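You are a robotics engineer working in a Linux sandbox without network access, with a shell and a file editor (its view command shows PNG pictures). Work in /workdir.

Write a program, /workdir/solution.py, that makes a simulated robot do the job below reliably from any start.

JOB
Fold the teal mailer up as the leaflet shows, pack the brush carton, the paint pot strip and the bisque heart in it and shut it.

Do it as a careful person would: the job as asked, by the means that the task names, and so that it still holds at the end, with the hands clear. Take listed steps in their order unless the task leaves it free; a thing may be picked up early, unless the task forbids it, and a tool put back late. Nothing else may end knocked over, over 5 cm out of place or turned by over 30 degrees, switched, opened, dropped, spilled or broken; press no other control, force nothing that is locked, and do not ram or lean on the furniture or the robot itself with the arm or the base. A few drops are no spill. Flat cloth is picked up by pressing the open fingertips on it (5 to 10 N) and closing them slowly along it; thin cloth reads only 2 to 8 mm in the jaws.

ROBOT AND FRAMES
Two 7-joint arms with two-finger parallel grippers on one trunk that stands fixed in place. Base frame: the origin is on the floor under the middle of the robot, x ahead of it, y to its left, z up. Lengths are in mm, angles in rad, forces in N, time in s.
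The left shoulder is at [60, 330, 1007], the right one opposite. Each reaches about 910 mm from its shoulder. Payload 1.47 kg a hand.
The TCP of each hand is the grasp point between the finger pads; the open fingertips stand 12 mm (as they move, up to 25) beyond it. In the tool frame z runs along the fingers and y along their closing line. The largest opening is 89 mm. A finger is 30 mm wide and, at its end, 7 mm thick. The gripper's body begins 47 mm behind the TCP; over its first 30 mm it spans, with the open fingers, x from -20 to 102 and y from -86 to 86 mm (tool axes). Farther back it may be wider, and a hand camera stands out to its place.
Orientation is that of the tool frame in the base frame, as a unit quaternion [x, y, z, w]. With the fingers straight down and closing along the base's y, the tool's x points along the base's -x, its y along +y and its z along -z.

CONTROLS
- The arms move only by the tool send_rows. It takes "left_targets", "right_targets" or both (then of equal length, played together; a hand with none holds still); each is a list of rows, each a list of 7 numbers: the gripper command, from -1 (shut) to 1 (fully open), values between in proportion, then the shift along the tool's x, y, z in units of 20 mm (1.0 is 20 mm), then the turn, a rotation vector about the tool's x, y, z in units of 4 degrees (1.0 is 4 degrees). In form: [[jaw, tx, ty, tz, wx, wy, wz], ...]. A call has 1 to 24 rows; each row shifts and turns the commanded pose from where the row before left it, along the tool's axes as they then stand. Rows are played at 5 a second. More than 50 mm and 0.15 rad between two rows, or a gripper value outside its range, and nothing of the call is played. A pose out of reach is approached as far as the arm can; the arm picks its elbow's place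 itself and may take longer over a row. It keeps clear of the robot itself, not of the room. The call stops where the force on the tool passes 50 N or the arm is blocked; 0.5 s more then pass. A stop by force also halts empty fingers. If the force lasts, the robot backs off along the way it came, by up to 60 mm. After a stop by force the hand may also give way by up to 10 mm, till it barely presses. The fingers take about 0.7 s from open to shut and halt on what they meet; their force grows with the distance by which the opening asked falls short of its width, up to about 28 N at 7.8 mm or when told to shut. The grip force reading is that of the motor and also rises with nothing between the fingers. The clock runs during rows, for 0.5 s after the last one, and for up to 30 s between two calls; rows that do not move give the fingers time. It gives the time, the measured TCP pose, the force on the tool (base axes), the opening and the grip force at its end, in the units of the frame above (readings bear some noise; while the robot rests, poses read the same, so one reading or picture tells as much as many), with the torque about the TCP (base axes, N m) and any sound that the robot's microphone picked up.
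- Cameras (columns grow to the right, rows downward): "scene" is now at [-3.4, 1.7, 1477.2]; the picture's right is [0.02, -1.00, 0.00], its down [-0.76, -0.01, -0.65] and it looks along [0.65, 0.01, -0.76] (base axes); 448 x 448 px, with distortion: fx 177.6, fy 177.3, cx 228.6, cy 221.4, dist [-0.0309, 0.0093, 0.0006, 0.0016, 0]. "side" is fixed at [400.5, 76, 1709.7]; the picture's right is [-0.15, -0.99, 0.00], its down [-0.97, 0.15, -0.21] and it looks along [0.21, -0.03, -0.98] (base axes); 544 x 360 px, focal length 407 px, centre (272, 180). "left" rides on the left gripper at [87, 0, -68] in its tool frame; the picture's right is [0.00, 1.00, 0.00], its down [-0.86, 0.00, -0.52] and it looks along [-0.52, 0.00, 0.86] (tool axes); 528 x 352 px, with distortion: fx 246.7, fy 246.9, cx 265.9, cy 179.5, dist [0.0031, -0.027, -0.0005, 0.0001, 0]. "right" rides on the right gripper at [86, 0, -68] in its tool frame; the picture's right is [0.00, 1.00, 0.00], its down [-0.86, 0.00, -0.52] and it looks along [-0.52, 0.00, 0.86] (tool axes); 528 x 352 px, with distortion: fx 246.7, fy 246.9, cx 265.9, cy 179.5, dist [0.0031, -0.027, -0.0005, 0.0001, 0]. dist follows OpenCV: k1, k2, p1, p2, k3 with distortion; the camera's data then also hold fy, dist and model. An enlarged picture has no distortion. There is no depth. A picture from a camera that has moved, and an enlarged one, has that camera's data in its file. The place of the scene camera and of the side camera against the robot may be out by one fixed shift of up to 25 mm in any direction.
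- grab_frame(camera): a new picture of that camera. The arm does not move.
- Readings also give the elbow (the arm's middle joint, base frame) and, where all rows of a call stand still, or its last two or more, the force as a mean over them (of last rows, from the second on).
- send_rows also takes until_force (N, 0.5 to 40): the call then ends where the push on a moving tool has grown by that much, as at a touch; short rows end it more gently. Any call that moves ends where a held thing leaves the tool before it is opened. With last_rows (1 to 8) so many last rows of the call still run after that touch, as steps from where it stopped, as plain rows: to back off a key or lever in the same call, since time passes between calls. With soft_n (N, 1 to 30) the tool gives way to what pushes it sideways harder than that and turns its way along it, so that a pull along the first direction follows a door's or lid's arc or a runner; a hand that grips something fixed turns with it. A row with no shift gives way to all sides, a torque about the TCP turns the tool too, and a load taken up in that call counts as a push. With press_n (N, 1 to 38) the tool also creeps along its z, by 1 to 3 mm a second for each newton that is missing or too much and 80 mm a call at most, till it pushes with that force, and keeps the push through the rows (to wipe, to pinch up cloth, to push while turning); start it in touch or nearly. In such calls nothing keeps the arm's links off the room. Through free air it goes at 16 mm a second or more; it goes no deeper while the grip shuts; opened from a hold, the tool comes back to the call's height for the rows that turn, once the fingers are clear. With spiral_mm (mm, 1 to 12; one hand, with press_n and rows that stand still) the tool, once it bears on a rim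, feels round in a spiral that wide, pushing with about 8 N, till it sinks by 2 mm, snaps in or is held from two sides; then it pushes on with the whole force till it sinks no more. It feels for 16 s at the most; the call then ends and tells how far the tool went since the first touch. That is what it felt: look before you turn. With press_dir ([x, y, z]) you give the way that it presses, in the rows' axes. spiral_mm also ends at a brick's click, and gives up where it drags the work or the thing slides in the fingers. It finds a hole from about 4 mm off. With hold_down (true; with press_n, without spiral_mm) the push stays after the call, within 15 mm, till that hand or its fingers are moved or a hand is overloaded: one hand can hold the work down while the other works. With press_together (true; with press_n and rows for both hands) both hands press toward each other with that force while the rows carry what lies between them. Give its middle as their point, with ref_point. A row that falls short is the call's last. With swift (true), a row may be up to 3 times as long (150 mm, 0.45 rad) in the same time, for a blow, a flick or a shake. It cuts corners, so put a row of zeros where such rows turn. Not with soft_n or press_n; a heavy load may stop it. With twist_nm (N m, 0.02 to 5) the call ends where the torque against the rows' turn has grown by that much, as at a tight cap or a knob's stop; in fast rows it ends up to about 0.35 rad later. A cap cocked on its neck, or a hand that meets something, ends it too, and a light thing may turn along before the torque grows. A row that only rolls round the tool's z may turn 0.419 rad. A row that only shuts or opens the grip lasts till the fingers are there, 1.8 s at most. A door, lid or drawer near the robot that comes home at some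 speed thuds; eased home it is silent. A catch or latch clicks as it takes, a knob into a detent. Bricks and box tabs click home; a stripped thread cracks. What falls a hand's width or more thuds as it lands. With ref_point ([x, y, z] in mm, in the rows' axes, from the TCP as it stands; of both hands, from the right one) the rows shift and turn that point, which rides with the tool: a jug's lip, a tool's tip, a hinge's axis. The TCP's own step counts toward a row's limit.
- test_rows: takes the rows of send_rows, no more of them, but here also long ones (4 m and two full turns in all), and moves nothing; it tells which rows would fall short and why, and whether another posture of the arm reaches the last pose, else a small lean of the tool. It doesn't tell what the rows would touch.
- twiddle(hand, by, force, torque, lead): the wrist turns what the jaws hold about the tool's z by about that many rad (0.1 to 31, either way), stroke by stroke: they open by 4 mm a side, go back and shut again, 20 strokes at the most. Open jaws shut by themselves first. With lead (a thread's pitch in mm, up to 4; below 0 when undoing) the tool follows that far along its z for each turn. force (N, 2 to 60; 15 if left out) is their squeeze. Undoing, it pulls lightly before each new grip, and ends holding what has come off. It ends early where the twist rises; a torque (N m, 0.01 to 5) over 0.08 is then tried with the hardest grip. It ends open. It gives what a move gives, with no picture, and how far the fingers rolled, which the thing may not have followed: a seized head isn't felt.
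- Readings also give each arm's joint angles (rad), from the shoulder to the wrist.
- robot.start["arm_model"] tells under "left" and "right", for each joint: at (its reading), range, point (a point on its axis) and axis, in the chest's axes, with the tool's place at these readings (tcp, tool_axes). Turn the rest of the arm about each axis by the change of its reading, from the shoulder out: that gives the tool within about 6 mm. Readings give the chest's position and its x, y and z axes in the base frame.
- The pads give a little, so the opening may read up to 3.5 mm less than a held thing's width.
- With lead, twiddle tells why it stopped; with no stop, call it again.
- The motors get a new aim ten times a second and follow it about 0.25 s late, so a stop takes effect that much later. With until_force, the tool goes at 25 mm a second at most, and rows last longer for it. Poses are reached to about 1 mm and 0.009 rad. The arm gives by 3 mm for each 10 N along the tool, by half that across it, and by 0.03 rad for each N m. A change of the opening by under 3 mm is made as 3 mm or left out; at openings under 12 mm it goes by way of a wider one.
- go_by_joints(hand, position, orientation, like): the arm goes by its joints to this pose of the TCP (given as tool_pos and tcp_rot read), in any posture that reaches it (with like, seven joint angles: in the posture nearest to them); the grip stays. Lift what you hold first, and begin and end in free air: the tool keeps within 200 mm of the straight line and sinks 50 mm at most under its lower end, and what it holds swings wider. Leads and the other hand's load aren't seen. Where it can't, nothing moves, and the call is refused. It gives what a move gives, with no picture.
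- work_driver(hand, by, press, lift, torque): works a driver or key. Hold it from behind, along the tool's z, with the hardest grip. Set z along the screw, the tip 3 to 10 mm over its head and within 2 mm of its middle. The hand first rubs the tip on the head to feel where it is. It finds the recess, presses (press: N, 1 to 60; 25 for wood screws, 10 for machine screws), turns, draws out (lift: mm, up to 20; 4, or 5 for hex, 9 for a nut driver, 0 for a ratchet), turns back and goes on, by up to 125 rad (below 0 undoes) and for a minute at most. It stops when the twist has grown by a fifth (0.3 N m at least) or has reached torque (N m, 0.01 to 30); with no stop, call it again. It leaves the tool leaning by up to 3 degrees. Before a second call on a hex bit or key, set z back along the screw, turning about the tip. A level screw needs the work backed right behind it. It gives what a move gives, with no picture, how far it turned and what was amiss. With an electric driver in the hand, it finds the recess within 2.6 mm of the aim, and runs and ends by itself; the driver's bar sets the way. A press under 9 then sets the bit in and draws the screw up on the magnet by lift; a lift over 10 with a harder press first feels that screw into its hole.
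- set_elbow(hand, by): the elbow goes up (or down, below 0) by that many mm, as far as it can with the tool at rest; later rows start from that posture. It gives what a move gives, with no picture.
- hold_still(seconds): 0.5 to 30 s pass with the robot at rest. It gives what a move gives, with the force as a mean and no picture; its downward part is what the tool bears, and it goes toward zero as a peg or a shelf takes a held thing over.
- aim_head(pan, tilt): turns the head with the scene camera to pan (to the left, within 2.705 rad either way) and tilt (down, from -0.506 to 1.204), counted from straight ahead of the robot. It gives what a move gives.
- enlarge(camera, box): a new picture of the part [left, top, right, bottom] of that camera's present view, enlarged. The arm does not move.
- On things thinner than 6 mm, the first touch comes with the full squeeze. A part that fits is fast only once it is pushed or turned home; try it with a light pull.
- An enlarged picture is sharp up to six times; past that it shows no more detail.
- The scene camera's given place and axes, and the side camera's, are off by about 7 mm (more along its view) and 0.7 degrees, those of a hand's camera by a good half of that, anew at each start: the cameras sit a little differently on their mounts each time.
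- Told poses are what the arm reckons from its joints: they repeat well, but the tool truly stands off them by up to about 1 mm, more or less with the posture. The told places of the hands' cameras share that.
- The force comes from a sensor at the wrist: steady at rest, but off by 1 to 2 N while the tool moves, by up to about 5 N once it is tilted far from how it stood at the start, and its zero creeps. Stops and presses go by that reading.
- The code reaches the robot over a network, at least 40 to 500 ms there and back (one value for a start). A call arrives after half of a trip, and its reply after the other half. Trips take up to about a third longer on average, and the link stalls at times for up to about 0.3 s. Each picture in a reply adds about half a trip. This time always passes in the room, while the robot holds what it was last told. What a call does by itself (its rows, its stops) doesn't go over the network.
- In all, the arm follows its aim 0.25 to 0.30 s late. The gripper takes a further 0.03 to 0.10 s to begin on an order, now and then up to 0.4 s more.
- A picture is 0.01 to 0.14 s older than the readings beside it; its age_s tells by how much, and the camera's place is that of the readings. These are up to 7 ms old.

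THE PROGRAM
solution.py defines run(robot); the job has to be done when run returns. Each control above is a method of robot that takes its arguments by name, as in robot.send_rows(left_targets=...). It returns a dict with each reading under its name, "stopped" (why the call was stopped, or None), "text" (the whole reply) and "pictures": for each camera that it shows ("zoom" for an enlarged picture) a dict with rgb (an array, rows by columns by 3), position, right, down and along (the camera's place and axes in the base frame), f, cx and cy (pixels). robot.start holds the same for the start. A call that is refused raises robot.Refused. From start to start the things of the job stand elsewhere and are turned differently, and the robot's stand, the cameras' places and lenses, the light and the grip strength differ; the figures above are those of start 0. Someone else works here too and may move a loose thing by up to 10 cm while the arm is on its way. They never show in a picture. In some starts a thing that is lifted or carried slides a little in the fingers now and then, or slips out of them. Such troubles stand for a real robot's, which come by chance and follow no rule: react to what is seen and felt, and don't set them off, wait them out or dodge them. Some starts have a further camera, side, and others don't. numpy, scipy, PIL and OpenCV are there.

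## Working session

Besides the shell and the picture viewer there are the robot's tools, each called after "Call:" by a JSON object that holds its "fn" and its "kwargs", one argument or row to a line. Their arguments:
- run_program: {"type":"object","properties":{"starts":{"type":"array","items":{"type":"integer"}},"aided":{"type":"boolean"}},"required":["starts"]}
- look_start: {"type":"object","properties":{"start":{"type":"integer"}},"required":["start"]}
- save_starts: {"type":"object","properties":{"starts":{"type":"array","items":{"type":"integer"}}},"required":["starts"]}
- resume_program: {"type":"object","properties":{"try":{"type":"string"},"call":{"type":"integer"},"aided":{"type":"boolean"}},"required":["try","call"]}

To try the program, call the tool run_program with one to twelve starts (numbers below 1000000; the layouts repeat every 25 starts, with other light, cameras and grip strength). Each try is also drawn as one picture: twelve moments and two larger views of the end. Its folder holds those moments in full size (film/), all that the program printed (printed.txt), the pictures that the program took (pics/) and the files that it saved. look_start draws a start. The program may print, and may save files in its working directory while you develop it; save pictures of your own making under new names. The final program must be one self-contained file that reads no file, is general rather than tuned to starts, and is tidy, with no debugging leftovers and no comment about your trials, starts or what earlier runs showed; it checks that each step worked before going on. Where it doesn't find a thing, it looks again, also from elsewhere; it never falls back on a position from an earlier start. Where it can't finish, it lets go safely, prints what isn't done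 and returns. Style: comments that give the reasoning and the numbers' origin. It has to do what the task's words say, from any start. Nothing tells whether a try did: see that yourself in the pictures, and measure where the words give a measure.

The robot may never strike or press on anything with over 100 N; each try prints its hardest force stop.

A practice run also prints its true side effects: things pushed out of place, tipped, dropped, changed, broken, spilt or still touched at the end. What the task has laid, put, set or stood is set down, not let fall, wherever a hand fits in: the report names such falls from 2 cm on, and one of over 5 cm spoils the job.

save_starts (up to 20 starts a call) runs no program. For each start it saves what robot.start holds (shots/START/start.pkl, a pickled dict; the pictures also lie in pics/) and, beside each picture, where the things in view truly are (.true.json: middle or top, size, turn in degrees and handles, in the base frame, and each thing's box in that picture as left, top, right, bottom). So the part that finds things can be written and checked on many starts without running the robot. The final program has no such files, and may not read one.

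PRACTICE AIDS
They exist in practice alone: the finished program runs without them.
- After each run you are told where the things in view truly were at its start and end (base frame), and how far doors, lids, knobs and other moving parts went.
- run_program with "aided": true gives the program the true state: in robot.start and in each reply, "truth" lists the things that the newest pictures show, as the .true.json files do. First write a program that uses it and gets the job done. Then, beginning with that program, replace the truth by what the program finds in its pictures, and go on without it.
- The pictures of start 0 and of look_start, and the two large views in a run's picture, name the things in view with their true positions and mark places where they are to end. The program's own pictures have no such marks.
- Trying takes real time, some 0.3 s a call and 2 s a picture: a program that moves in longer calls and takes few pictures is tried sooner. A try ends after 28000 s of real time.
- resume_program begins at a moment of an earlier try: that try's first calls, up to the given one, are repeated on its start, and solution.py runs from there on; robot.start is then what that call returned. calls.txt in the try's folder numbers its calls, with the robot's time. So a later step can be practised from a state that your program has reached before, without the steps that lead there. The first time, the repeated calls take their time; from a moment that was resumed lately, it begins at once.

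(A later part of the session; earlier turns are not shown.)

```bash
cd /workdir; cat steps.py
```

```text
def cage(B,edge,yt=None):
    B.aid(); o0,y0=B.o.copy(),B.yaw
    B.move(left=(106.5,114,120,450,0,0,0),right=(106.5,-114,120,-90,0,0,0),turn=8); B.elbow('left',0); B.elbow('right',0)
    B.move(left=(_,_,8),right=(_,_,8))
    for h in('left','right'):
        B.H(h,_,_,-4,until_force=2,step=2); B.say('touch',h[0])
    zl,zr=B.at('left')[2],B.at('right')[2]
    o1=np.array([edge+60,o0[1] if yt is None else yt,750.])
    n=int(max(abs(y0)/5,np.linalg.norm(o1-o0)/15))+1
    W={'left':[],'right':[]}
    for k in np.arange(1,n+1)/n:
        for h,g,sp,z in(('left',1,450,zl),('right',-1,-90,zr)):
            p=rz(-y0)@(k*(o1-o0))+rz(-k*y0)@[106.5,114*g,z+0.3]
            W[h].append((*p,sp-k*y0))
    B.move(**W,step=3,turn=1.2); B.say('dragged')
    B.move(left=(_,_,60),right=(_,_,60)); B.aid(); B.say('up'); print(B.o,B.yaw)
def hold(B,h,q,n=28):
    B.H(h,*q[:2],q[2]+12,*q[3:]); B.H(h,_,_,q[2]-12,until_force=15,step=3); B.press(h,n); B.say('hold',h[0])
def angle(B,h,g):
    P=TIPPTS[:4]@orient(*B.at(h)[3:6]).T+B.meas(h); x=g*P[:,0]-45.5; z=P[:,2]-1.5
    return np.degrees(np.arctan2(z,x)+np.arcsin(1.5/np.hypot(x,z))).max()
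def over(B,h,g,goal,w):
    a=goal
    for i in range(4):
        B.H(h,*wall(a,*w,g=g),step=3,c=1); B.snap(h); got=angle(B,h,g); B.say(f'cmd {a:.0f} got {got:.0f}',h[0])
        if got>goal-1.5: break
        a+=goal-got
def back1(B):
    B.move(left=(152,170,70,270,0,45,0),right=(-107,-25,40,180,0,0,0),turn=8); B.elbow('left',50); B.elbow('right',25)
    B.R(_,_,6,c=1); B.R(_,_,-8,step=2,c=1); B.L(152,150,24,270,0,72,c=1); q0=(152,60,24,270,0,72); B.L(*q0,c=1); B.say('under')
    B.R(_,_,8,step=3,c=1); B.say('rest')
    way=[wall(a,107,60,*w) for a,w in((35,(248,6,83)),(45,(240,10,83)),(57,(228,14,81)),(70,(217,18,77)),(90,(205,20,72)),(105,(200,20,67)),(120,(200,18,60)),(140,(200,14,50)))]
    B.L(*way[0],step=8,turn=4,c=1); B.say('raised')
    B.R((_,_,45),(-18,-10,55,180,-58,-18)); hold(B,'right',(-18,-10,22))
    B.L(*way[1:],step=12,c=1); B.snap('left'); B.say('B1')
    B.L(*way[-2:0:-1],step=20,c=1); B.exp(B=66,lw=3)
    B.L((_,170),(135,170,70,360,10,35),(118,140,42,360,22,33),(110,40,42),turn=8); B.snap('left'); B.say('free'); B.aid()
def back2(B,goal=152):
    B.L(*[wall(*w) for w in[(70,50,38,360,22,33),(95,48,35,360,20,30),(115,46,30,360,12,25),(135,46,25,360,5,20)]],step=8,c=1); B.snap('left'); B.say('B135')
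    B.L(*wall(160,46,25,360,0,20),step=4,c=1); B.still(5); B.snap('left'); B.say('over')
    B.L(*[wall(a,46,30,360,l,25) for a,l in((135,5),(115,12),(95,20),(75,23))],step=10,c=1); B.exp(B=88)
    B.L((95,70,70,360,15,30),(110,200,90)); let(B,'right'); B.R(-60,-20,70,180,-30,-10); B.snap('left'); B.say('free'); B.aid()
def let(B,h):
    B.H(h,_,_,B.at(h)[2]+22,c=1,step=12); B.sync(h)
def front1(B):
    B.move(left=(60,220,100,270,0,35),right=(-90,-70,120,180,-10,0),turn=8); B.elbow('left',55); B.elbow('right',20)
    B.move(left=[(-5,190,100,180,-5,35),(-5,45,50)],right=[(-120,-70,120,0,-10,0),(-125,-30,50,0,-42,-10)],turn=8); hold(B,'left',(-5,45,12))
    B.R((-123,-30,-30),(-98,-30,-30))
    w=(-30,0,-44,-10)
    B.R(*[wall(a,r,*w,g=-1) for a,r in[(-8,51),(10,50),(30,48),(50,44),(75,39),(100,38)]],step=8,c=1); B.snap('right'); B.say('F1'); print(B.last['right_joint angles'])
    B.R(*[wall(a,r,*w,g=-1) for a,r in((75,39),(50,42),(30,44))],step=15,c=1); B.exp(F=52); let(B,'left'); B.snap('right'); B.say('free'); B.aid()
def front2(B,goal=152):
    hold(B,'left',(22,58,12,180,-12,45)); w=(-20,0,-44,-10)
    B.R(*[wall(a,r,*w,g=-1) for a,r in((45,42),(70,39),(95,38),(115,38),(135,39))],step=8,c=1); B.snap('right'); B.say('F135')
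    B.R(*wall(154,39,*w,g=-1),step=4,c=1); B.still(5); B.snap('right'); B.say('over')
    B.R(*[wall(a,38,*w,g=-1) for a in(135,115,95,75)],step=10,c=1); B.exp(F=88)
    B.R(-100,-40,90,0,-30,-10); let(B,'left'); B.L(0,130,100,180,-5,35); B.snap('right'); B.say('free'); B.aid()
HS={1:'left',-1:'right'}
def sp(s,a): return a if s>0 else 360-a
def grab(B,s):
    h=HS[s]; w=(sp(s,450),0,27*s)
    B.H(h,-49,55*s,115,*w,36,turn=8); B.elbow(h,25 if s>0 else -5); B.H(h,-47,28*s,17); B.H(h,*[_]*6,0,step=10,c=1); B.snap(h); B.say(f'grab w{B.last[h+"_grip_width"]}',h[0])
def carry(B,s,x,y,yaw):
    h=HS[s]; q=B.at(h); q[0]=-45.5; B.o=np.array([x,y,750.]); B.yaw=yaw
    B.H(h,*q,step=12,turn=4,c=1); B.snap(h); B.say('carried',h[0])
def drop(B,s):
    h=HS[s]; B.H(h,*[_]*6,30,c=1); B.H(h,_,60*s,115); B.H(h,-45,170*s,130,sp(s,340),0,30*s,0,turn=8)
def ear(B,s,g,over):
    h=HS[s]; w=(sp(s,270),0,68*s)
    def P(e,r,d=0):
        t=np.radians(e); n=np.array([g*np.cos(t),s*np.sin(t),0])
        return touch(np.array([g*(46.5+d-r*np.sin(t)),s*(80+r*np.cos(t)),21])+1.5*n,n,*w)
    B.H(h,(-72,135*s,21),(-72,109*s,21))
    def Q(e,x):
        a,b=np.array(P(e,0)),np.array(P(e,1)); return tuple(a+(b-a)*(x-a[0])/(b[0]-a[0]))
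    way=[P(45,32),Q(65,18),Q(78,14),Q(80,21),Q(90,24),Q(105,26),Q(125,27),Q(145,27.5),P(165,32,over/2),P(172,36,over)] if g>0 else [P(45,30),P(65,29),P(90,23),P(112,22),P(145,32,over/2),P(172,36,over)]
    B.H(h,(55*g,109*s),*way[:1],step=8,c=1); B.snap(h); B.say('e45')
    if g>0: B.H(h,*way[1:4],step=8,c=1); B.snap(h); B.say('e82')
    B.H(h,*way[4 if g>0 else 1:],step=8,c=1); B.still(1.5); B.snap(h); B.say('e')
    B.H(h,*way[-2:0:-1],c=1,step=15); B.exp(**{h[0]+'fb'[g>0]+'e':90}); B.H(h,_,135*s); B.snap(h); B.say('free',h[0])
def bear(B,s):
    h=HS[s]; w=(sp(s,270),0,68*s)
    def J(i,o,y): return ((i+o)/2,y*s,21,*w,o-i)
    def go(*q,step=8):
        for k in range(3):
            if not B.H(h,*q,step=step,c=1)['stopped']: break
    B.H(h,(0,140*s,24,*w,0),(80,134*s,21),(85,109*s,21))
    go((55,109*s),(32,111*s)); B.snap(h); B.say('e45')
    go((18,102*s),(14,94*s),(21,93.5*s)); B.snap(h); B.say('e80')
    go(J(22,59,92),J(26,59,86),J(29,58,76)); B.snap(h); B.say('e115')
    go(J(32,51,68)); go(J(34,49,54)); B.snap(h); B.say('e160')
    go(J(44,44,54),step=20); B.snap(h); B.say(f'pinch w{B.last[h+"_grip_width"]}'); B.exp(**{h[0]+'be':95})
    go(J(33,49,54),step=20); go(J(30,49,70),J(26,49.5,92),step=12); B.H(h,(_,134*s),(_,_,_,_,_,_,0)); B.snap(h); B.say('free',h[0])
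def ears(B,s,x,y,yb,yf):
    h=HS[s]; carry(B,-s,x,y,yf)
    B.H(h,-20,170*s,110,sp(s,270),0,40*s,0,turn=8); B.elbow(h,50 if s>0 else 30); B.H(h,-40,145*s,40,_,_,68*s,turn=8)
    ear(B,s,-1,0)
    if yb!=yf: carry(B,-s,x,y,yb)
    bear(B,s)
    B.H(h,(0,140*s,30),(-20,190*s,100,_,_,45*s))
def nudge(B,s):
    h=HS[s]; B.exp(B=72)
    B.H(h,(0,150*s,40,sp(s,270),0,68*s,0),(88,150*s,24),(88,64*s)); B.H(h,52.5,step=8,c=1); B.snap(h); B.say('nudged',h[0]); B.exp(B=87); B.H(h,75,step=12,c=1)
    B.H(h,(_,150*s),(0,190*s,100,_,_,45*s)); B.snap(h); B.say('back')
def side(B,s,X=-8):
    h=HS[s]; o=HS[-s]; q=tuple(B.at(o)[:6])
    def P(a,r,l):
        t=np.radians(a); n=np.array([0,s*np.sin(t),-np.cos(t)])
        return touch(np.array([X,s*(83.2+r*np.cos(t)),1.5+r*np.sin(t)])+1.5*n,n,180,0,l*s)
    B.H(h,-20,190*s,100,sp(s,270),0,45*s,0,turn=8); B.elbow(h,55 if s>0 else 35)
    B.H(h,(X,215*s,90,180,0,45*s,0),(X,225*s,30,180,0,52*s),turn=8)
    B.H(o,*swing(q,(0,-83.2*s,0),(s,0,0),14),step=5,turn=3,c=1); B.snap(h); B.say('rolled')
    B.H(h,X,176*s,18,c=1,step=15)
    B.move(**{o:q,h:P(25,100,52)},step=5,turn=2,c=1); B.snap(h); B.say('o25')
    B.H(h,P(45,98,54),P(60,96,55),P(75,95,55),P(88,94,55),step=8,c=1); B.snap(h); B.say('o88')
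    def J(I,O,w=None):
        d=np.subtract(O,I); c=np.add(O,I)/2
        return (X,c[0]*s,c[1],180,0,s*np.degrees(np.arctan2(-d[1],d[0])),np.hypot(*d) if w is None else w)
    for I,O in(((88,92),(117,51)),((66,91),(93,50)),((53,78),(85.5,46)),((45,60),(85,42)),((47,43),(85,36)),((54,28),(85,28)),((56,19),(85.5,19)),((67,19),(85,19))):
        for k in range(3):
            if not B.H(h,*J(I,O),step=5,turn=4,c=1)['stopped']: break
    B.H(h,_,80*s,_,_,_,_,0,step=30,c=1); B.snap(h); B.say(f'shut w{B.last[h+"_grip_width"]}',h[0])
    B.exp(**{h[0]+k:90 for k in'oti'}); y=abs(B.meas(h)[1])-4.6
    B.H(h,(_,s*(y+15),_,_,_,_,24),step=4,c=1); B.H(h,_,_,9,step=2,c=1); B.snap(h); B.say('wiped')
    B.H(h,_,s*(y+5),c=1,step=5); B.H(h,_,_,78)
    B.H(h,0,79*s,68,_,_,_,0)
    for n in(6,10): B.H(h,_,_,45,until_force=n,step=2,c=1); B.snap(h); B.say('press',h[0])
    B.H(h,-10,_,110); B.snap(h); B.say('free')
def walls(B,edge,yc):
    x=edge+110; yl=max(85,yc+40); yr=max(85,yc+80)
    grab(B,-1); ears(B,1,x,yl,10,10); drop(B,-1); B.snap('right'); B.aid()
    grab(B,1); ears(B,-1,x,yr,-28,-20); side(B,-1); B.R(-30,-170,130,_,0,-25); drop(B,1); B.snap('left'); B.aid()
    grab(B,-1); carry(B,-1,x,yl,10); side(B,1)
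class Lid:
    def __init__(L,b,lid):
        L.h=np.array([45.5+57.4*np.cos(np.radians(b)),0,1.5+57.4*np.sin(np.radians(b))]); L.t=90-b-lid
    def __call__(L,q):
        """q: tip state against an upright lid whose middle plane is x=0, with z from the flat blank's X"""
        p=swing((q[0],q[1],q[2]-102.9,*q[3:6]),np.zeros(3),(0,1,0),L.t)
        return (*(np.array(p[:3])+L.h),*p[3:],q[6] if len(q)>6 else 0)
U=140
def clamp(B,L,s):
    h=HS[s]; w=(sp(s,270),0,68*s)
    B.H(h,L((-5,175*s,U+90,sp(s,270),0,50*s,60)),L((-5,140*s,U+25,*w,60)),turn=8); B.H(h,L((-2,50*s,U,*w,60)))
    B.H(h,L((0,50*s,U,*w,0)),step=12,c=1); B.snap(h); B.say(f'clamp w{B.last[h+"_grip_width"]}',h[0])
def unclamp(B,L,s,w=50):
    h=HS[s]; B.H(h,*[_]*6,w,c=1); B.H(h,L((0,140*s,U+25,sp(s,270),0,68*s,w)),c=1,step=20)
def wing(B,L,s):
    h=HS[s]; w=(sp(s,270),0,68*s)
    def P(e,r):
        t=np.radians(e); n=np.array([np.cos(t),s*np.sin(t),0])
        return L(touch(np.array([-r*np.sin(t),s*(72+r*np.cos(t)),U])+1.5*n,n,*w))
    def J(i,o,y): return L((-(i+o)/2,y*s,U,*w,i-o))
    B.H(h,L((30,145*s,U+12,*w)),L((30,101*s,U+8,*w)),turn=8)
    B.H(h,L((0,101*s,U+8,*w)),P(45,24),step=8,c=1); B.snap(h); B.say('w45')
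    B.H(h,P(70,25),P(88,26),step=8,c=1); B.H(h,J(26,-8,80),step=8,c=1); B.snap(h); B.say('w90')
    for q in(J(23,-6,64),J(14,-5,52)):
        for k in range(3):
            if not B.H(h,*q,step=6,c=1)['stopped']: break
    B.H(h,*J(1.5,1.5,50),step=20,c=1); B.snap(h); B.say(f'w w{B.last[h+"_grip_width"]}'); B.exp(**{h[0]+'w':172})
def flap(B,L,s,goal):
    h=HS[s]; w=(sp(s,450),-L.t-5,15*s)
    def P(e,r):
        t=np.radians(e); n=np.array([np.cos(t),0,np.sin(t)])
        return L(touch(np.array([-r*np.sin(t),10*s,190.3+r*np.cos(t)])+1.5*n,n,*w))
    B.H(h,L((0,170*s,260,sp(s,330),-L.t,30*s)),L((42,10*s,280,*w)),L((42,10*s,220,*w)),turn=8)
    way=[P(e,r) for e,r in((45,26),(70,30),(90,32),(110,32),(130,32)) if e<goal-5]+[P(goal,32)]
    B.H(h,L((5,10*s,220,*w)),way[0],step=8,c=1); B.snap(h); B.say('t45')
    B.H(h,*way[1:],step=8,c=1); B.snap(h); B.say('t')
    B.H(h,*way[-2::-1],step=15,c=1); B.exp(T=0.56*goal); B.H(h,L((-10,10*s,270,*w))); B.snap(h); B.say('free')
def flaps(B,goal):
    B.zoom('scene',(30,0,80),130); B.note(); B.aid(); L=Lid(B.A.get('B',88),B.A.get('LID',0)); print('lid',B.A)
    if B.A.get('B',88)<85: raise SystemExit
    clamp(B,L,1); B.R(L((10,-190,U+80,90,0,-50)),turn=8); B.elbow('right',35); wing(B,L,-1); unclamp(B,L,1); wing(B,L,1); unclamp(B,L,1,60); B.exp(lw=90)
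    flap(B,L,1,goal); B.L(L((-40,170,280,450,-L.t,20))); B.zoom('scene',(30,0,80),130); B.say('flaps')
def crease(B):
    q=(1.5*-1,-50,U,90,0,-68,0)
    B.R(*[Lid(*a)(q) for a in((90,-4),(90,10),(90,25),(90,40))],step=8,turn=4,c=1); B.snap('right'); B.say('lid40','r')
    B.R(*[Lid(*a)(q) for a in((90,30),(89,22))],step=10,c=1); unclamp(B,Lid(89,22),-1,30); B.exp(rw=90,B=89,LID=22); B.R(-10,-200,170); B.zoom('scene',(30,0,80),130); B.say('free','r'); B.aid()
def release(B):
    L=Lid(89,-4); w=(90,0,-68,58); B.R(*L((-25,-50,U,*w)),c=1,step=20); B.R(*L((-22,-135,U+30,*w)),c=1,step=20); B.exp(rw=100); B.R(-10,-200,170); B.zoom('scene',(30,0,80),130); B.say('free','r'); B.aid()
def shut(B,b=89.5):
    H=np.array([45.5+57.4*np.cos(np.radians(b)),1.5+57.4*np.sin(np.radians(b))])
    def d(a): t=np.radians(a); return np.array([-np.cos(t),np.sin(t)]),np.array([np.sin(t),np.cos(t)])
    def O(phi,r=70): u,n=d(phi); return H+r*u+1.5*n
    def I(phi,f,r): u,n=d(phi-f); return H+87.4*d(phi)[0]+r*u+1.5*n
    def V(o,i): c=(o+i)/2; e=o-i; return (c[0],0,c[1],450,np.degrees(np.arctan2(-e[1],e[0])),0,np.hypot(*e))
    def W(o,l,w): return V(o,o+w*d(l)[0])
    def rep(t): B.snap('right'); B.say(t)
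    def go(*q):
        for k in range(3):
            if not B.L(*q,step=5,turn=4,c=1)['stopped']: break
    q=(0,-93.5,66,-90,0,-13)
    B.elbow('left',55); B.move(left=[(-60,150,200,450,0,10,0),(-80,25,120,450,-5,5,0)],right=[(0,-150,130,-90,0,-20,0),(0,-105,100,-90,0,-13)],turn=8); hold(B,'right',q,25)
    B.L((-76,25,48),(-70,25,35,450,-8,0)); B.L(-52,until_force=2,step=1.5,c=1); rep('front'); x=B.meas('left')[0]+13.5+47; print('dx',x); B.o=B.o+rz(B.yaw)@[x,0,0]
    B.L((-75,),(-60,5,225),(H[0]-30,0,220,450,0,0,85))
    B.L(*W(O(95)+[9,0],0,85)); B.snap('left'); B.say('over')
    go(W(O(90),2,85),W(O(72),14,85),W(O(55),27,85)); rep('55')
    for phi,f,r,ro in((55,45,35,70),(55,70,35,70),(53,92,35,68),(49,110,35,64),(43,121,35,60),(32,123,34,52),(23,114,23,46)): go(V(O(phi,ro),I(phi,f,r))); rep(f'{phi},{f}')
    go(W(O(22,46),0,62)); rep('22'); go(W(O(14,56),10,62),W(O(5),14,62)); rep('5')
    go(W(O(-3),14,62)); rep('press'); B.exp(LID=90,T=90); B.still(4); rep('dwell')
    B.L(_,_,120,step=8,c=1); rep('off'); let(B,'right'); B.R(_,-130,130); B.still(10); B.L(0,200,150); B.zoom('scene',(0,0,50),110); B.say('free')
def item(B,h,name,turn,lean,w,goal):
    keep=B.o,B.yaw
    t={t['name']:t for t in B.r.grab_frame(camera='side')['truth']+B.r.grab_frame(camera='scene')['truth']+B.r.grab_frame(camera=h)['truth']}[name] if hasattr(B,'cams') and B.cams else dict(zip(('centre','yaw'),{'b':((738,-177),134),'p':((717,236),-71),'i':((645,-281),4)}[name[0] if name[1]!='i' else 'i']))
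    p=np.array([*t['centre'][:2],750.]); s=t['yaw']+turn; l=lean*az(s)[:2]
    def G(z,w): return tuple(B.box(np.array([p[0],p[1],750+z,s,*l,w])))
    B.H(h,G(110,w),turn=8); B.snap(h); B.H(h,G(30,w)); B.snap(h); B.H(h,G(5+lean/5,w),step=8); B.H(h,G(5+lean/5,0)[:6]+(w-20 if w>80 else 35,),step=30); B.say(f'picked w{B.last[h+"_grip_width"]} f{B.last[h+"_gripper_force"]}',h[0])
    wh=B.last[h+'_grip_width']; z0=B.meas(h)[2]; dz=z0-B.at(h)[2]
    B.H(h,_,_,85-dz); B.H(h,(_,(270 if h=='left' else -270),_,270 if h=='left' else 90),(-30,_,_,180,-lean,0),(goal[0],goal[1]),turn=8); B.snap(h); B.say(f'over w{B.last[h+"_grip_width"]}',h[0])
    B.H(h,_,_,goal[2]+z0+8-dz,step=12,c=1); B.say('above',h[0]); B.H(h,_,_,goal[2]+z0-4-dz,until_force=4,step=2,c=1); B.say('down '+str(B.last['stopped']),h[0])
    B.H(h,*[_]*6,min(88.8,wh+8),step=30,c=1); B.H(h,_,_,90,step=12,c=1); B.snap(h); B.H(h,-10,(190 if h=='left' else -190),110)
def pack(B):
    item(B,'left','paint pot strip',450,0,88.8,(-23,0,3))
    item(B,'right','brush carton',-90,0,88.8,(10,0,3))
    item(B,'right','bisque heart',90,0,70,(-6,0,19))
    B.zoom('scene',(0,0,30),110); B.say('packed')
def dwelltest(B):
    B.aid(); W=lambda a,l:wall(a,46,25,360,l,25)
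    for a,t in((135,0),(135,3),(135,10),(135,30),(150,1),(150,10),(150,30)):
        B.L(W(115,12),W(135,5),W(a,3),step=8,c=1); B.snap('left'); B.say(f'at {a}','l')
        if t: B.still(t); B.snap('left'); B.say(f'after {t}','l')
        B.L(W(135,5),W(115,12),W(95,20),W(78,23),W(64,28),step=10,c=1); B.snap('left'); B.say('  released',''); B.still(5); B.snap('left'); B.say('  +5s','')
    B.still(30); B.snap('left'); B.say('  +30s','')
```

```bash
cd /workdir; cat model.py; cat vis.py; cat chk.py
```

```text
import numpy as np
from scipy.spatial.transform import Rotation as Rot
def _sym(half): return half+[(x,-y) for x,y in half[::-1]]
_EAR=[(48.5,80),(48.5,116),(50,119),(53,120),(83.5,120),(98.4,95),(99,80)]
_WING=[(104.8,72),(105.5,77.5),(108,85),(113,94),(121.5,103.5),(131,112),(141.8,119),(165.5,119),(182,72)]
PANELS={
 'floor':(None,None,None,_sym([(-45.5,83.2),(45.5,83.2)])),
 'F':('floor',(-45.5,0),(0,1),_sym([(-90.7,0.01),(-94,7.8),(-101.7,11),(-101.7,80),(-45.5,80)])),
 'B':('floor',(45.5,0),(0,-1),_sym([(45.5,80),(102.9,80)])),
 'LID':('B',(102.9,0),(0,-1),_sym([(102.9,72),(190.3,72)])),
 'T':('LID',(190.3,0),(0,-1),_sym([(190.3,66.5),(220,66.5),(229,64),(236,57.5),(239,48)])),
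}
for _s,_g in(('l',1),('r',-1)):
    _m=lambda P,k=1:[(k*x,_g*y) for x,y in P]
    PANELS[_s+'fe']=('F',(0,80*_g),(_g,0),_m(_EAR,-1))
    PANELS[_s+'be']=('B',(0,80*_g),(_g,0),_m(_EAR))
    PANELS[_s+'o']=('floor',(0,83.2*_g),(_g,0),_m([(-46.5,83.2),(46.5,83.2),(46.5,140.3),(-46.5,140.3)]))
    PANELS[_s+'t']=(_s+'o',(0,140.3*_g),(_g,0),_m([(-42.3,140.3),(42.3,140.3),(42,147.1),(-42,147.1)]))
    PANELS[_s+'i']=(_s+'t',(0,147.1*_g),(_g,0),_m([(-42,147.1),(42,147.1),(39.2,200.7),(-39.2,200.7)]))
    PANELS[_s+'w']=('LID',(0,72*_g),(_g,0),_m(_WING))
def frames(ang):
    T={}
    for n,(par,pt,ax,_) in PANELS.items():
        if par is None: T[n]=(np.eye(3),np.zeros(3)); continue
        R=Rot.from_rotvec(np.radians(ang.get(n,0))*np.array([*ax,0.])).as_matrix(); p=np.array([*pt,1.5])
        Rp,tp=T[par]; T[n]=(Rp@R,Rp@(p-R@p)+tp)
    return T
def on(ang,n,x,y,z=1.5):
    R,t=frames(ang)[n]; return R@np.array([x,y,z],float)+t
import numpy as np,cv2,json,glob,pickle
from PIL import Image
def loadpic(f):
    c=json.load(open(f[:-4]+'.json')); c={k:(np.array(v) if isinstance(v,list) else v) for k,v in c.items()}
    c['rgb']=np.array(Image.open(f).convert('RGB')); return c
def proj(c,P):
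    d=np.asarray(P,float)-c['position']; z=d@c['along']; x=d@c['right']/z; y=d@c['down']/z
    if c.get('dist') is not None:
        k1,k2,p1,p2,k3=c['dist']; r=x*x+y*y; g=1+r*(k1+r*(k2+r*k3))
        x,y=x*g+2*p1*x*y+p2*(r+2*x*x),y*g+p1*(r+2*y*y)+2*p2*x*y
    return np.stack([c['cx']+c['f']*x,c['cy']+c.get('fy',c['f'])*y],-1)
def ortho(c,o,yaw,xr,yr,res,z=0):
    X,Y=np.meshgrid(np.arange(xr[1],xr[0],-res),np.arange(yr[1],yr[0],-res),indexing='ij')
    a=np.radians(yaw); P=np.stack([o[0]+X*np.cos(a)-Y*np.sin(a),o[1]+X*np.sin(a)+Y*np.cos(a),0*X+750+z],-1)
    uv=proj(c,P).astype(np.float32)-0.5
    return cv2.remap(c['rgb'],uv[...,0],uv[...,1],cv2.INTER_CUBIC)
def things(s):
    th={}
    for f in glob.glob(f'shots/{s}/pics/*.true.json'):
        for t in json.load(open(f))['things']: th[t['name']]=t
    return th
def table(s):
    t=things(s); pl=t.get('drying fan plug',{}).get('centre') or {8:(515,-422),24:(565,-372)}[s]
    return pl[0]-85,pl[1]+470
"""dev: clearances of the hands against the blank, table and each other; reach by IK"""
import numpy as np,pickle
from model import *
from lib1 import orient,tiplen,rz
def _box(x,y,z,d=4):
    g=[np.linspace(a,b,max(2,int(abs(b-a)/d)+1)) for a,b in(x,y,z)]
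    P=np.stack(np.meshgrid(*g,indexing='ij'),-1); m=np.zeros(P.shape[:3],bool)
    m[[0,-1]]=m[:,[0,-1]]=m[:,:,[0,-1]]=True; return P[m]
def _seg(a,b,hw,t):
    out=[]
    for k in np.linspace(0,1,10):
        c=np.array(a)*(1-k)+np.array(b)*k
        out+=[(x,c[0]+dy,c[1]+dz) for x in(-hw,hw) for dy,dz in((t,0),(-t,0),(0,t),(0,-t))]
    return np.array(out)
_c={}
def hand(w):
    w=round(w)
    if w in _c: return _c[w]
    L=tiplen(w); h=w/2; P={}
    mir=lambda p:np.vstack([p,p*[1,-1,1]])
    P['pad']=mir(_box((-15,15),(h,h+7),(L-47,L),2.4))
    P['back']=mir(np.vstack([_box((-10,10),(h+7,h+15),(L-47,L-9.5)),_box((-15,15),(h+5,h+18.5),(L-60,L-47))]))
    a=(h+11.5,L-53); k=(h+26+23*(w/89)*0+21,L-76-0*w)
    o=(59+27*np.sin(np.pi/2*w/89)**0.9,L-78+(w/89)*-8)
    P['link']=mir(np.vstack([_seg(a,(o[0]-6,o[1]),8,6),_seg((o[0]-6,o[1]),(40,-88),8,6),_seg(a,(20,-75),15,5)]))
    P['body']=np.vstack([_box((-26,26),(-54,54),(-90,-58.5),6),_box((-37,37),(-56,56),(-150,-90),8)])
    P['cam']=np.vstack([_box((72,102),(-17,17),(-83,-53),6),_box((88,130),(-17,17),(-126,-80),8),_box((37,100),(-10,10),(-150,-125),8)])
    t=np.linspace(0,2*np.pi,20); P['wrist']=np.array([(46*np.cos(u),46*np.sin(u),z) for u in t for z in range(-290,-149,14)])
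    _c[w]=P; return P
def place(q):
    R=orient(*q[3:6]); p=np.array(q[:3],float)-R[:,2]*tiplen(q[6]); return {k:v@R.T+p for k,v in hand(q[6]).items()}
def pdist(P,poly):
    A=np.array(poly,float); Bv=np.roll(A,-1,0); d=Bv-A; Q=P[:,None,:2]-A
    t=np.clip((Q*d).sum(-1)/(d*d).sum(-1),0,1); e=np.linalg.norm(Q-t[...,None]*d,axis=-1).min(1)
    with np.errstate(all='ignore'): ins=(((A[:,1]>P[:,1:2])!=(Bv[:,1]>P[:,1:2]))&(Q[...,0]<d[:,0]*Q[...,1]/d[:,1])).sum(1)%2==1
    z=np.abs(P[:,2]-1.5)-1.5
    return np.where(ins,z,np.hypot(e,np.maximum(z,0)))
def near(q,ang,lim=6,edge=-60,yaw=0):
    T=frames(ang); out=[]
    for k,P in place(q).items():
        for n,(R,t) in T.items():
            d=pdist((P-t)@R,PANELS[n][3]).min()
            if d<lim: out.append(f'{k}-{n}:{d:.0f}')
        P=P@rz(yaw).T
        d=np.hypot(np.maximum(P[:,2],0),np.maximum(edge-P[:,0],0)); d=np.where((P[:,2]<0)&(P[:,0]>edge),np.maximum(P[:,2],edge-P[:,0]),d).min()
        if d<lim: out.append(f'{k}-table:{d:.0f}')
    return out
from scipy.spatial import cKDTree
def apart(a,b):
    A=place(a);B=place(b); return min((cKDTree(p).query(r)[0].min().round(),k+'-'+j) for k,p in A.items() for j,r in B.items())
ARM=pickle.load(open('shots/0/start.pkl','rb'))['arm_model']
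def fk(h,j):
    m=ARM[h]; R=np.eye(3); t=np.zeros(3); pts=[];axs=[]
    for p,a,d in zip(m['point'],m['axis'],np.array(j)-m['at']):
        p=np.array(p);a=np.array(a); pts.append(R@p+t); axs.append(R@a)
        Q=Rot.from_rotvec(a*d).as_matrix(); t=R@(p-Q@p)+t; R=R@Q
    return R@m['tcp']+t+[0,0,1007],R@np.array(m['tool_axes']).T,np.array(pts)+[0,0,1007],np.array(axs)
def reach(h,q,M=(545,50)):
    """least distance shoulder-wrist needed (max 649)"""
    R=orient(*q[3:6]); p=np.array(q[:3],float)+[*M,750]-R[:,2]*(tiplen(q[6])+149.8+97)
    d=p-[60,330 if h=='left' else -330,1007]; a=d@R[:,2]; return np.hypot(a,np.sqrt(d@d-a*a)-76)
def show(h,qs,angs,other=None,lim=5):
    for q,a in zip(qs,angs if isinstance(angs,list) else [angs]*len(qs)):
        print(np.round(q).astype(int).tolist(),'reach %d'%max(reach(h,q,(545,y)) for y in(-50,150)),' '.join(near(q,a,lim)),'' if other is None else '| %d %s'%apart(q,other))
def ik(h,p,R,j0,it=150,fix=None):
    j=np.array(j0,float); lo,hi=np.array(ARM[h]['range']).T
    for _ in range(it):
        t,Q,pts,ax=fk(h,j); e=np.r_[(p-t)/200,Rot.from_matrix(R@Q.T).as_rotvec()]
        if np.abs(e).max()<1e-3: return j
        J=np.vstack([np.cross(ax,t-pts).T/200,ax.T]); d=J.T@np.linalg.solve(J@J.T+0.01*np.eye(6),e)
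        j=np.clip(j+d*min(1,0.4/np.abs(d).max()),lo,hi)
def pose(q,M):
    R=orient(*q[3:6]); return np.array(q[:3],float)+[*M,750]-R[:,2]*tiplen(q[6]),R
```

```bash
cd /workdir; cat dry.py; cat all.sh; cat mk.sh; cat pr.sh; cat mont.py; cat t6.py; ls shots/0 shots/0/pics; ls runs/047*
```

```text
"""dry run: python3 dry.py 'back1(B);back2(B)' ; prints near misses of free moves"""
import sys,inspect,numpy as np
import chk
exec(open('lib1.py').read()); exec(open('steps.py').read())
JS=int(sys.argv[2]) if len(sys.argv)>2 else 0
class Fake:
    def __init__(s):
        s.p={'left':np.array([431,170,1033.]),'right':np.array([429,-174,1026.])}; s.R={h:orient(180,0,0) for h in s.p}; s.w={h:88.8 for h in s.p}; s.j={h:np.array(ARM0[h]['at']) for h in s.p}; s.J={}; s.start=s.rep()
    def rep(s):
        r={'stopped':None,'text':'','pictures':{}}
        for h in s.p: r.update({h+'_tool_pos':s.p[h].copy(),h+'_tcp_rot':Rot.from_matrix(s.R[h]).as_quat(),h+'_force':[0,0,0],h+'_grip_width':s.w[h],h+'_joint angles':list(s.j[h]),h+'_gripper_force':0,h+'_elbow':0})
        return r
    def send_rows(s,**k):
        for h in s.p:
            for r in k.get(h+'_targets',[]):
                s.p[h]=s.p[h]+s.R[h]@r[1:4]*20; s.R[h]=s.R[h]@Rot.from_rotvec(np.radians(r[4:])*4).as_matrix(); s.w[h]=(r[0]+1)*44.4
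                if JS:
                    s.j[h]=track(ARM0[h],s.j[h],s.p[h]-[0,0,1007],s.R[h])[0]
                    e=np.linalg.norm(fk(ARM0[h],s.j[h])[0]+[0,0,1007]-s.p[h])
                    if e>2: print('UNREACH',h,round(e),B.box(np.r_[s.p[h],0,0,0,0])[:3].round())
                    fr=[f.function for f in inspect.stack(0) if f.function not in('send_rows','check','move','L','R','H','<listcomp>','hold','go','let','press')][0]
                    if not s.seg[h] or s.seg[h][-1][0]!=fr: s.seg[h].append((fr,[]))
                    s.seg[h][-1][1].append(s.j[h])
        return s.rep()
    seg={'left':[],'right':[]}
    def go_by_joints(s,hand,like,**k): s.j[hand]=np.array(like); return s.rep()
    def report(s):
        for h in s.seg:
            m=ARM0[h]; lo,hi=np.array(m['range']).T
            for fr,js in s.seg[h]:
                js=np.array(js); mg=np.minimum(js-lo,hi-js).min(0); sw=[swivel(m,j) for j in js[::2]]; el=np.array([fk(m,j)[2][3] for j in js[::2]])
                bad=' '.join(f'J{i+1}:{mg[i]:.2f}' for i in range(7) if mg[i]<0.45)
                if bad or min(sw)<-35 or JS>1: print(h[0],f'{fr:8s} sw {sw[0]:.0f}[{min(sw):.0f}..{max(sw):.0f}] |y|>{np.abs(el[:,1]).min():.0f} J4 {js[:,3].min():.1f} J6 {js[:,5].min():.1f}',bad,js[-1].round(1).tolist())
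    def grab_frame(s,**k): return {}
    def hold_still(s,**k): return s.rep()
class Dry(Bot):
    ang={}; lim=5; yc=48
    def aid(s): pass
    def snap(s,*a): pass
    def zoom(s,*a): pass
    def say(s,*a): pass
    def exp(s,**a): s.ang={**s.ang,**a}
    def check(s,seq,c,kw):
        if JS: return
        fr=[f for f in inspect.stack() if f.function not in('check','move','L','R','H','<listcomp>','hold')][0]
        if 'until_force' in kw:
            for h in seq:
                low=min(P[:,2].min() for P in chk.place(s.box(seq[h][-1])).values())
                if low<3:
                    for q in seq[h][1:]: q[2]=max(q[2],seq[h][-1][2]+3-low)
            return
        worst={}
        for h in seq:
            o='left' if h=='right' else 'right'
            for i in range(1,len(seq[h])):
              for k in(0.5,1):
                q=s.box(seq[h][i-1]*(1-k)+k*seq[h][i]); qo=s.box(seq[o][i] if o in seq else s.q[o])
                items=[] if c else [(t.split(':')[0],float(t.split(':')[1])) for t in chk.near(q,s.ang,s.lim,s.edge-s.o[0],s.yaw)]
                if k==1 and np.linalg.norm(q[:3]-qo[:3])<330:
                    d,n=chk.apart(q,qo)
                    if d<20: items.append(('HANDS '+n,d))
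                if h=='right':
                    P=np.vstack(list(chk.place(s.base(q)).values())); lo=np.array([s.edge+35,s.yc-470,750]); hi=np.array([s.edge+135,s.yc-398,925]); d=np.linalg.norm(np.maximum(np.maximum(lo-P,P-hi),0),axis=1).min()
                    if d<40: items.append(('POST',d))
                r=chk.reach(h,s.base(q)-[0,0,750,0,0,0,0],(0,0))
                if r>610: items.append(('reach',-r))
                if r<270: items.append(('NEAR',r))
                for n,d in items:
                    if (h,n) not in worst or d<worst[h,n][0]: worst[h,n]=(d,q)
        if worst:
            h,_n=min(worst,key=lambda k:worst[k][0])
            print(f'{fr.function}:{fr.lineno}',' '.join(f'{h[0]}:{n}={d:.0f}' for (h,n),(d,q) in worst.items()),'@',worst[h,_n][1].round().astype(int).tolist())
def frm(run):
    global B
    F=Fake()
    for h,t,j in pickle.load(open(f'runs/{run}_start12/joints.pkl','rb')):
        F.j[h]=np.array(j); p,R=fk(ARM0[h],j)[:2]; F.p[h]=p+[0,0,1007]; F.R[h]=R; F.w[h]=0
    F.start=F.rep(); B=Dry(F); B.note=lambda:0
B=Dry(Fake()); B.o=np.array([490,50,750.])
exec(sys.argv[1])
if JS: B.r.report()
# usage: bash all.sh '<code>' [JS]   runs the dry chain for the table variants
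for c in ${COMBOS:-"430,48" "430,148" "480,98" "480,-52"}; do e=${c%,*}; yc=${c#*,}; echo "== edge $e yc $yc"; python3 dry.py "E=B.edge=$e;YC=B.yc=$yc;Y=max(85,YC+37);$1" $2 | grep -v -E "^\[|pad-.[oti]=[345] @"; done
cat lib1.py steps.py > solution.py; printf 'def run(robot):\n    B=Bot(robot)\n    try: %s\n    finally: pickle.dump(B.log,open("joints.pkl","wb"))\n' "$1" >> solution.py; python3 -m py_compile solution.py
d=$(ls -d runs/* | tail -1); echo $d; cut -c1-${1:-230} $d/printed.txt
import sys
from PIL import Image, ImageDraw
def mont(out,files,cols=3,scale=1.0,label=True):
    ims=[Image.open(f).convert('RGB') for f in files]
    w=int(max(i.width for i in ims)*scale);h=int(max(i.height for i in ims)*scale)
    rows=(len(ims)+cols-1)//cols
    W=Image.new('RGB',(w*cols,h*rows))
    for k,(i,f) in enumerate(zip(ims,files)):
        i=i.resize((int(i.width*scale),int(i.height*scale)),Image.LANCZOS)
        if label: ImageDraw.Draw(i).text((3,3),f.split('/')[-1],fill=(255,0,0))
        W.paste(i,((k%cols)*w,(k//cols)*h))
    W.save(out)
if __name__=='__main__':
    mont(sys.argv[1],sys.argv[4:],int(sys.argv[2]),float(sys.argv[3]))
from vis import *
from model import PANELS
im=np.zeros((5*300,5*400,3),np.uint8)+255
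for s in range(25):
    t=things(s); E,yc=table(s)
    o=np.array([(s%5)*400+170,(s//5)*300+270]); k=0.45
    px=lambda P:(o+np.stack([-(np.array(P)[...,1]-yc),-(np.array(P)[...,0]-E)],-1)*k).astype(np.int32)
    cv2.polylines(im,[px([(E+550,yc+320),(E,yc+320),(E,yc-500)])],False,(0,0,0))
    cv2.fillPoly(im,[px([(E+33,yc-470),(E+137,yc-470),(E+137,yc-400),(E+33,yc-400)])],(128,128,128))
    def R(P,c,a): a=np.radians(a); return np.array(P)@np.array([[np.cos(a),np.sin(a)],[-np.sin(a),np.cos(a)]])+c[:2]
    m=t['teal mailer']
    for n,p in PANELS.items(): cv2.fillPoly(im,[px(R(p[3],m['centre'],m['yaw']+90))],(160,160,0))
    for n,p in PANELS.items(): cv2.polylines(im,[px(R(p[3],[E+60,max(85,yc+37)],0))],True,(0,0,255))
    out=[]
    for n,v in t.items():
        if n.startswith('teal mailer') or 'size' not in v: continue
        a,b=np.array(v['size'][:2])/2; col={'brush carton':(0,120,200),'bisque heart':(200,0,200),'paint pot strip':(255,0,0)}.get(n,(90,90,90))
        if 'centre' in v: cv2.fillPoly(im,[px(R([(a,b),(-a,b),(-a,-b),(a,-b)],v['centre'],v.get('yaw',0)))],col)
    cv2.putText(im,f'{s} E{E:.0f} yc{yc:.0f}',tuple(int(x) for x in o+[-160,22]),0,0.5,(0,0,0))
cv2.imwrite('v/lay.png',im); print([n for n in t if not n.startswith('teal mailer ')]); print(t['brush carton'])
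shots/0:
pics
start.pkl

shots/0/pics:
000_left.json
000_left.png
000_left.true.json
000_right.json
000_right.png
000_right.true.json
000_scene.json
000_scene.png
000_scene.true.json
000_side.json
000_side.png
000_side.true.json
calls.txt
film
film.png
joints.pkl
pics
printed.txt
solution.py
```

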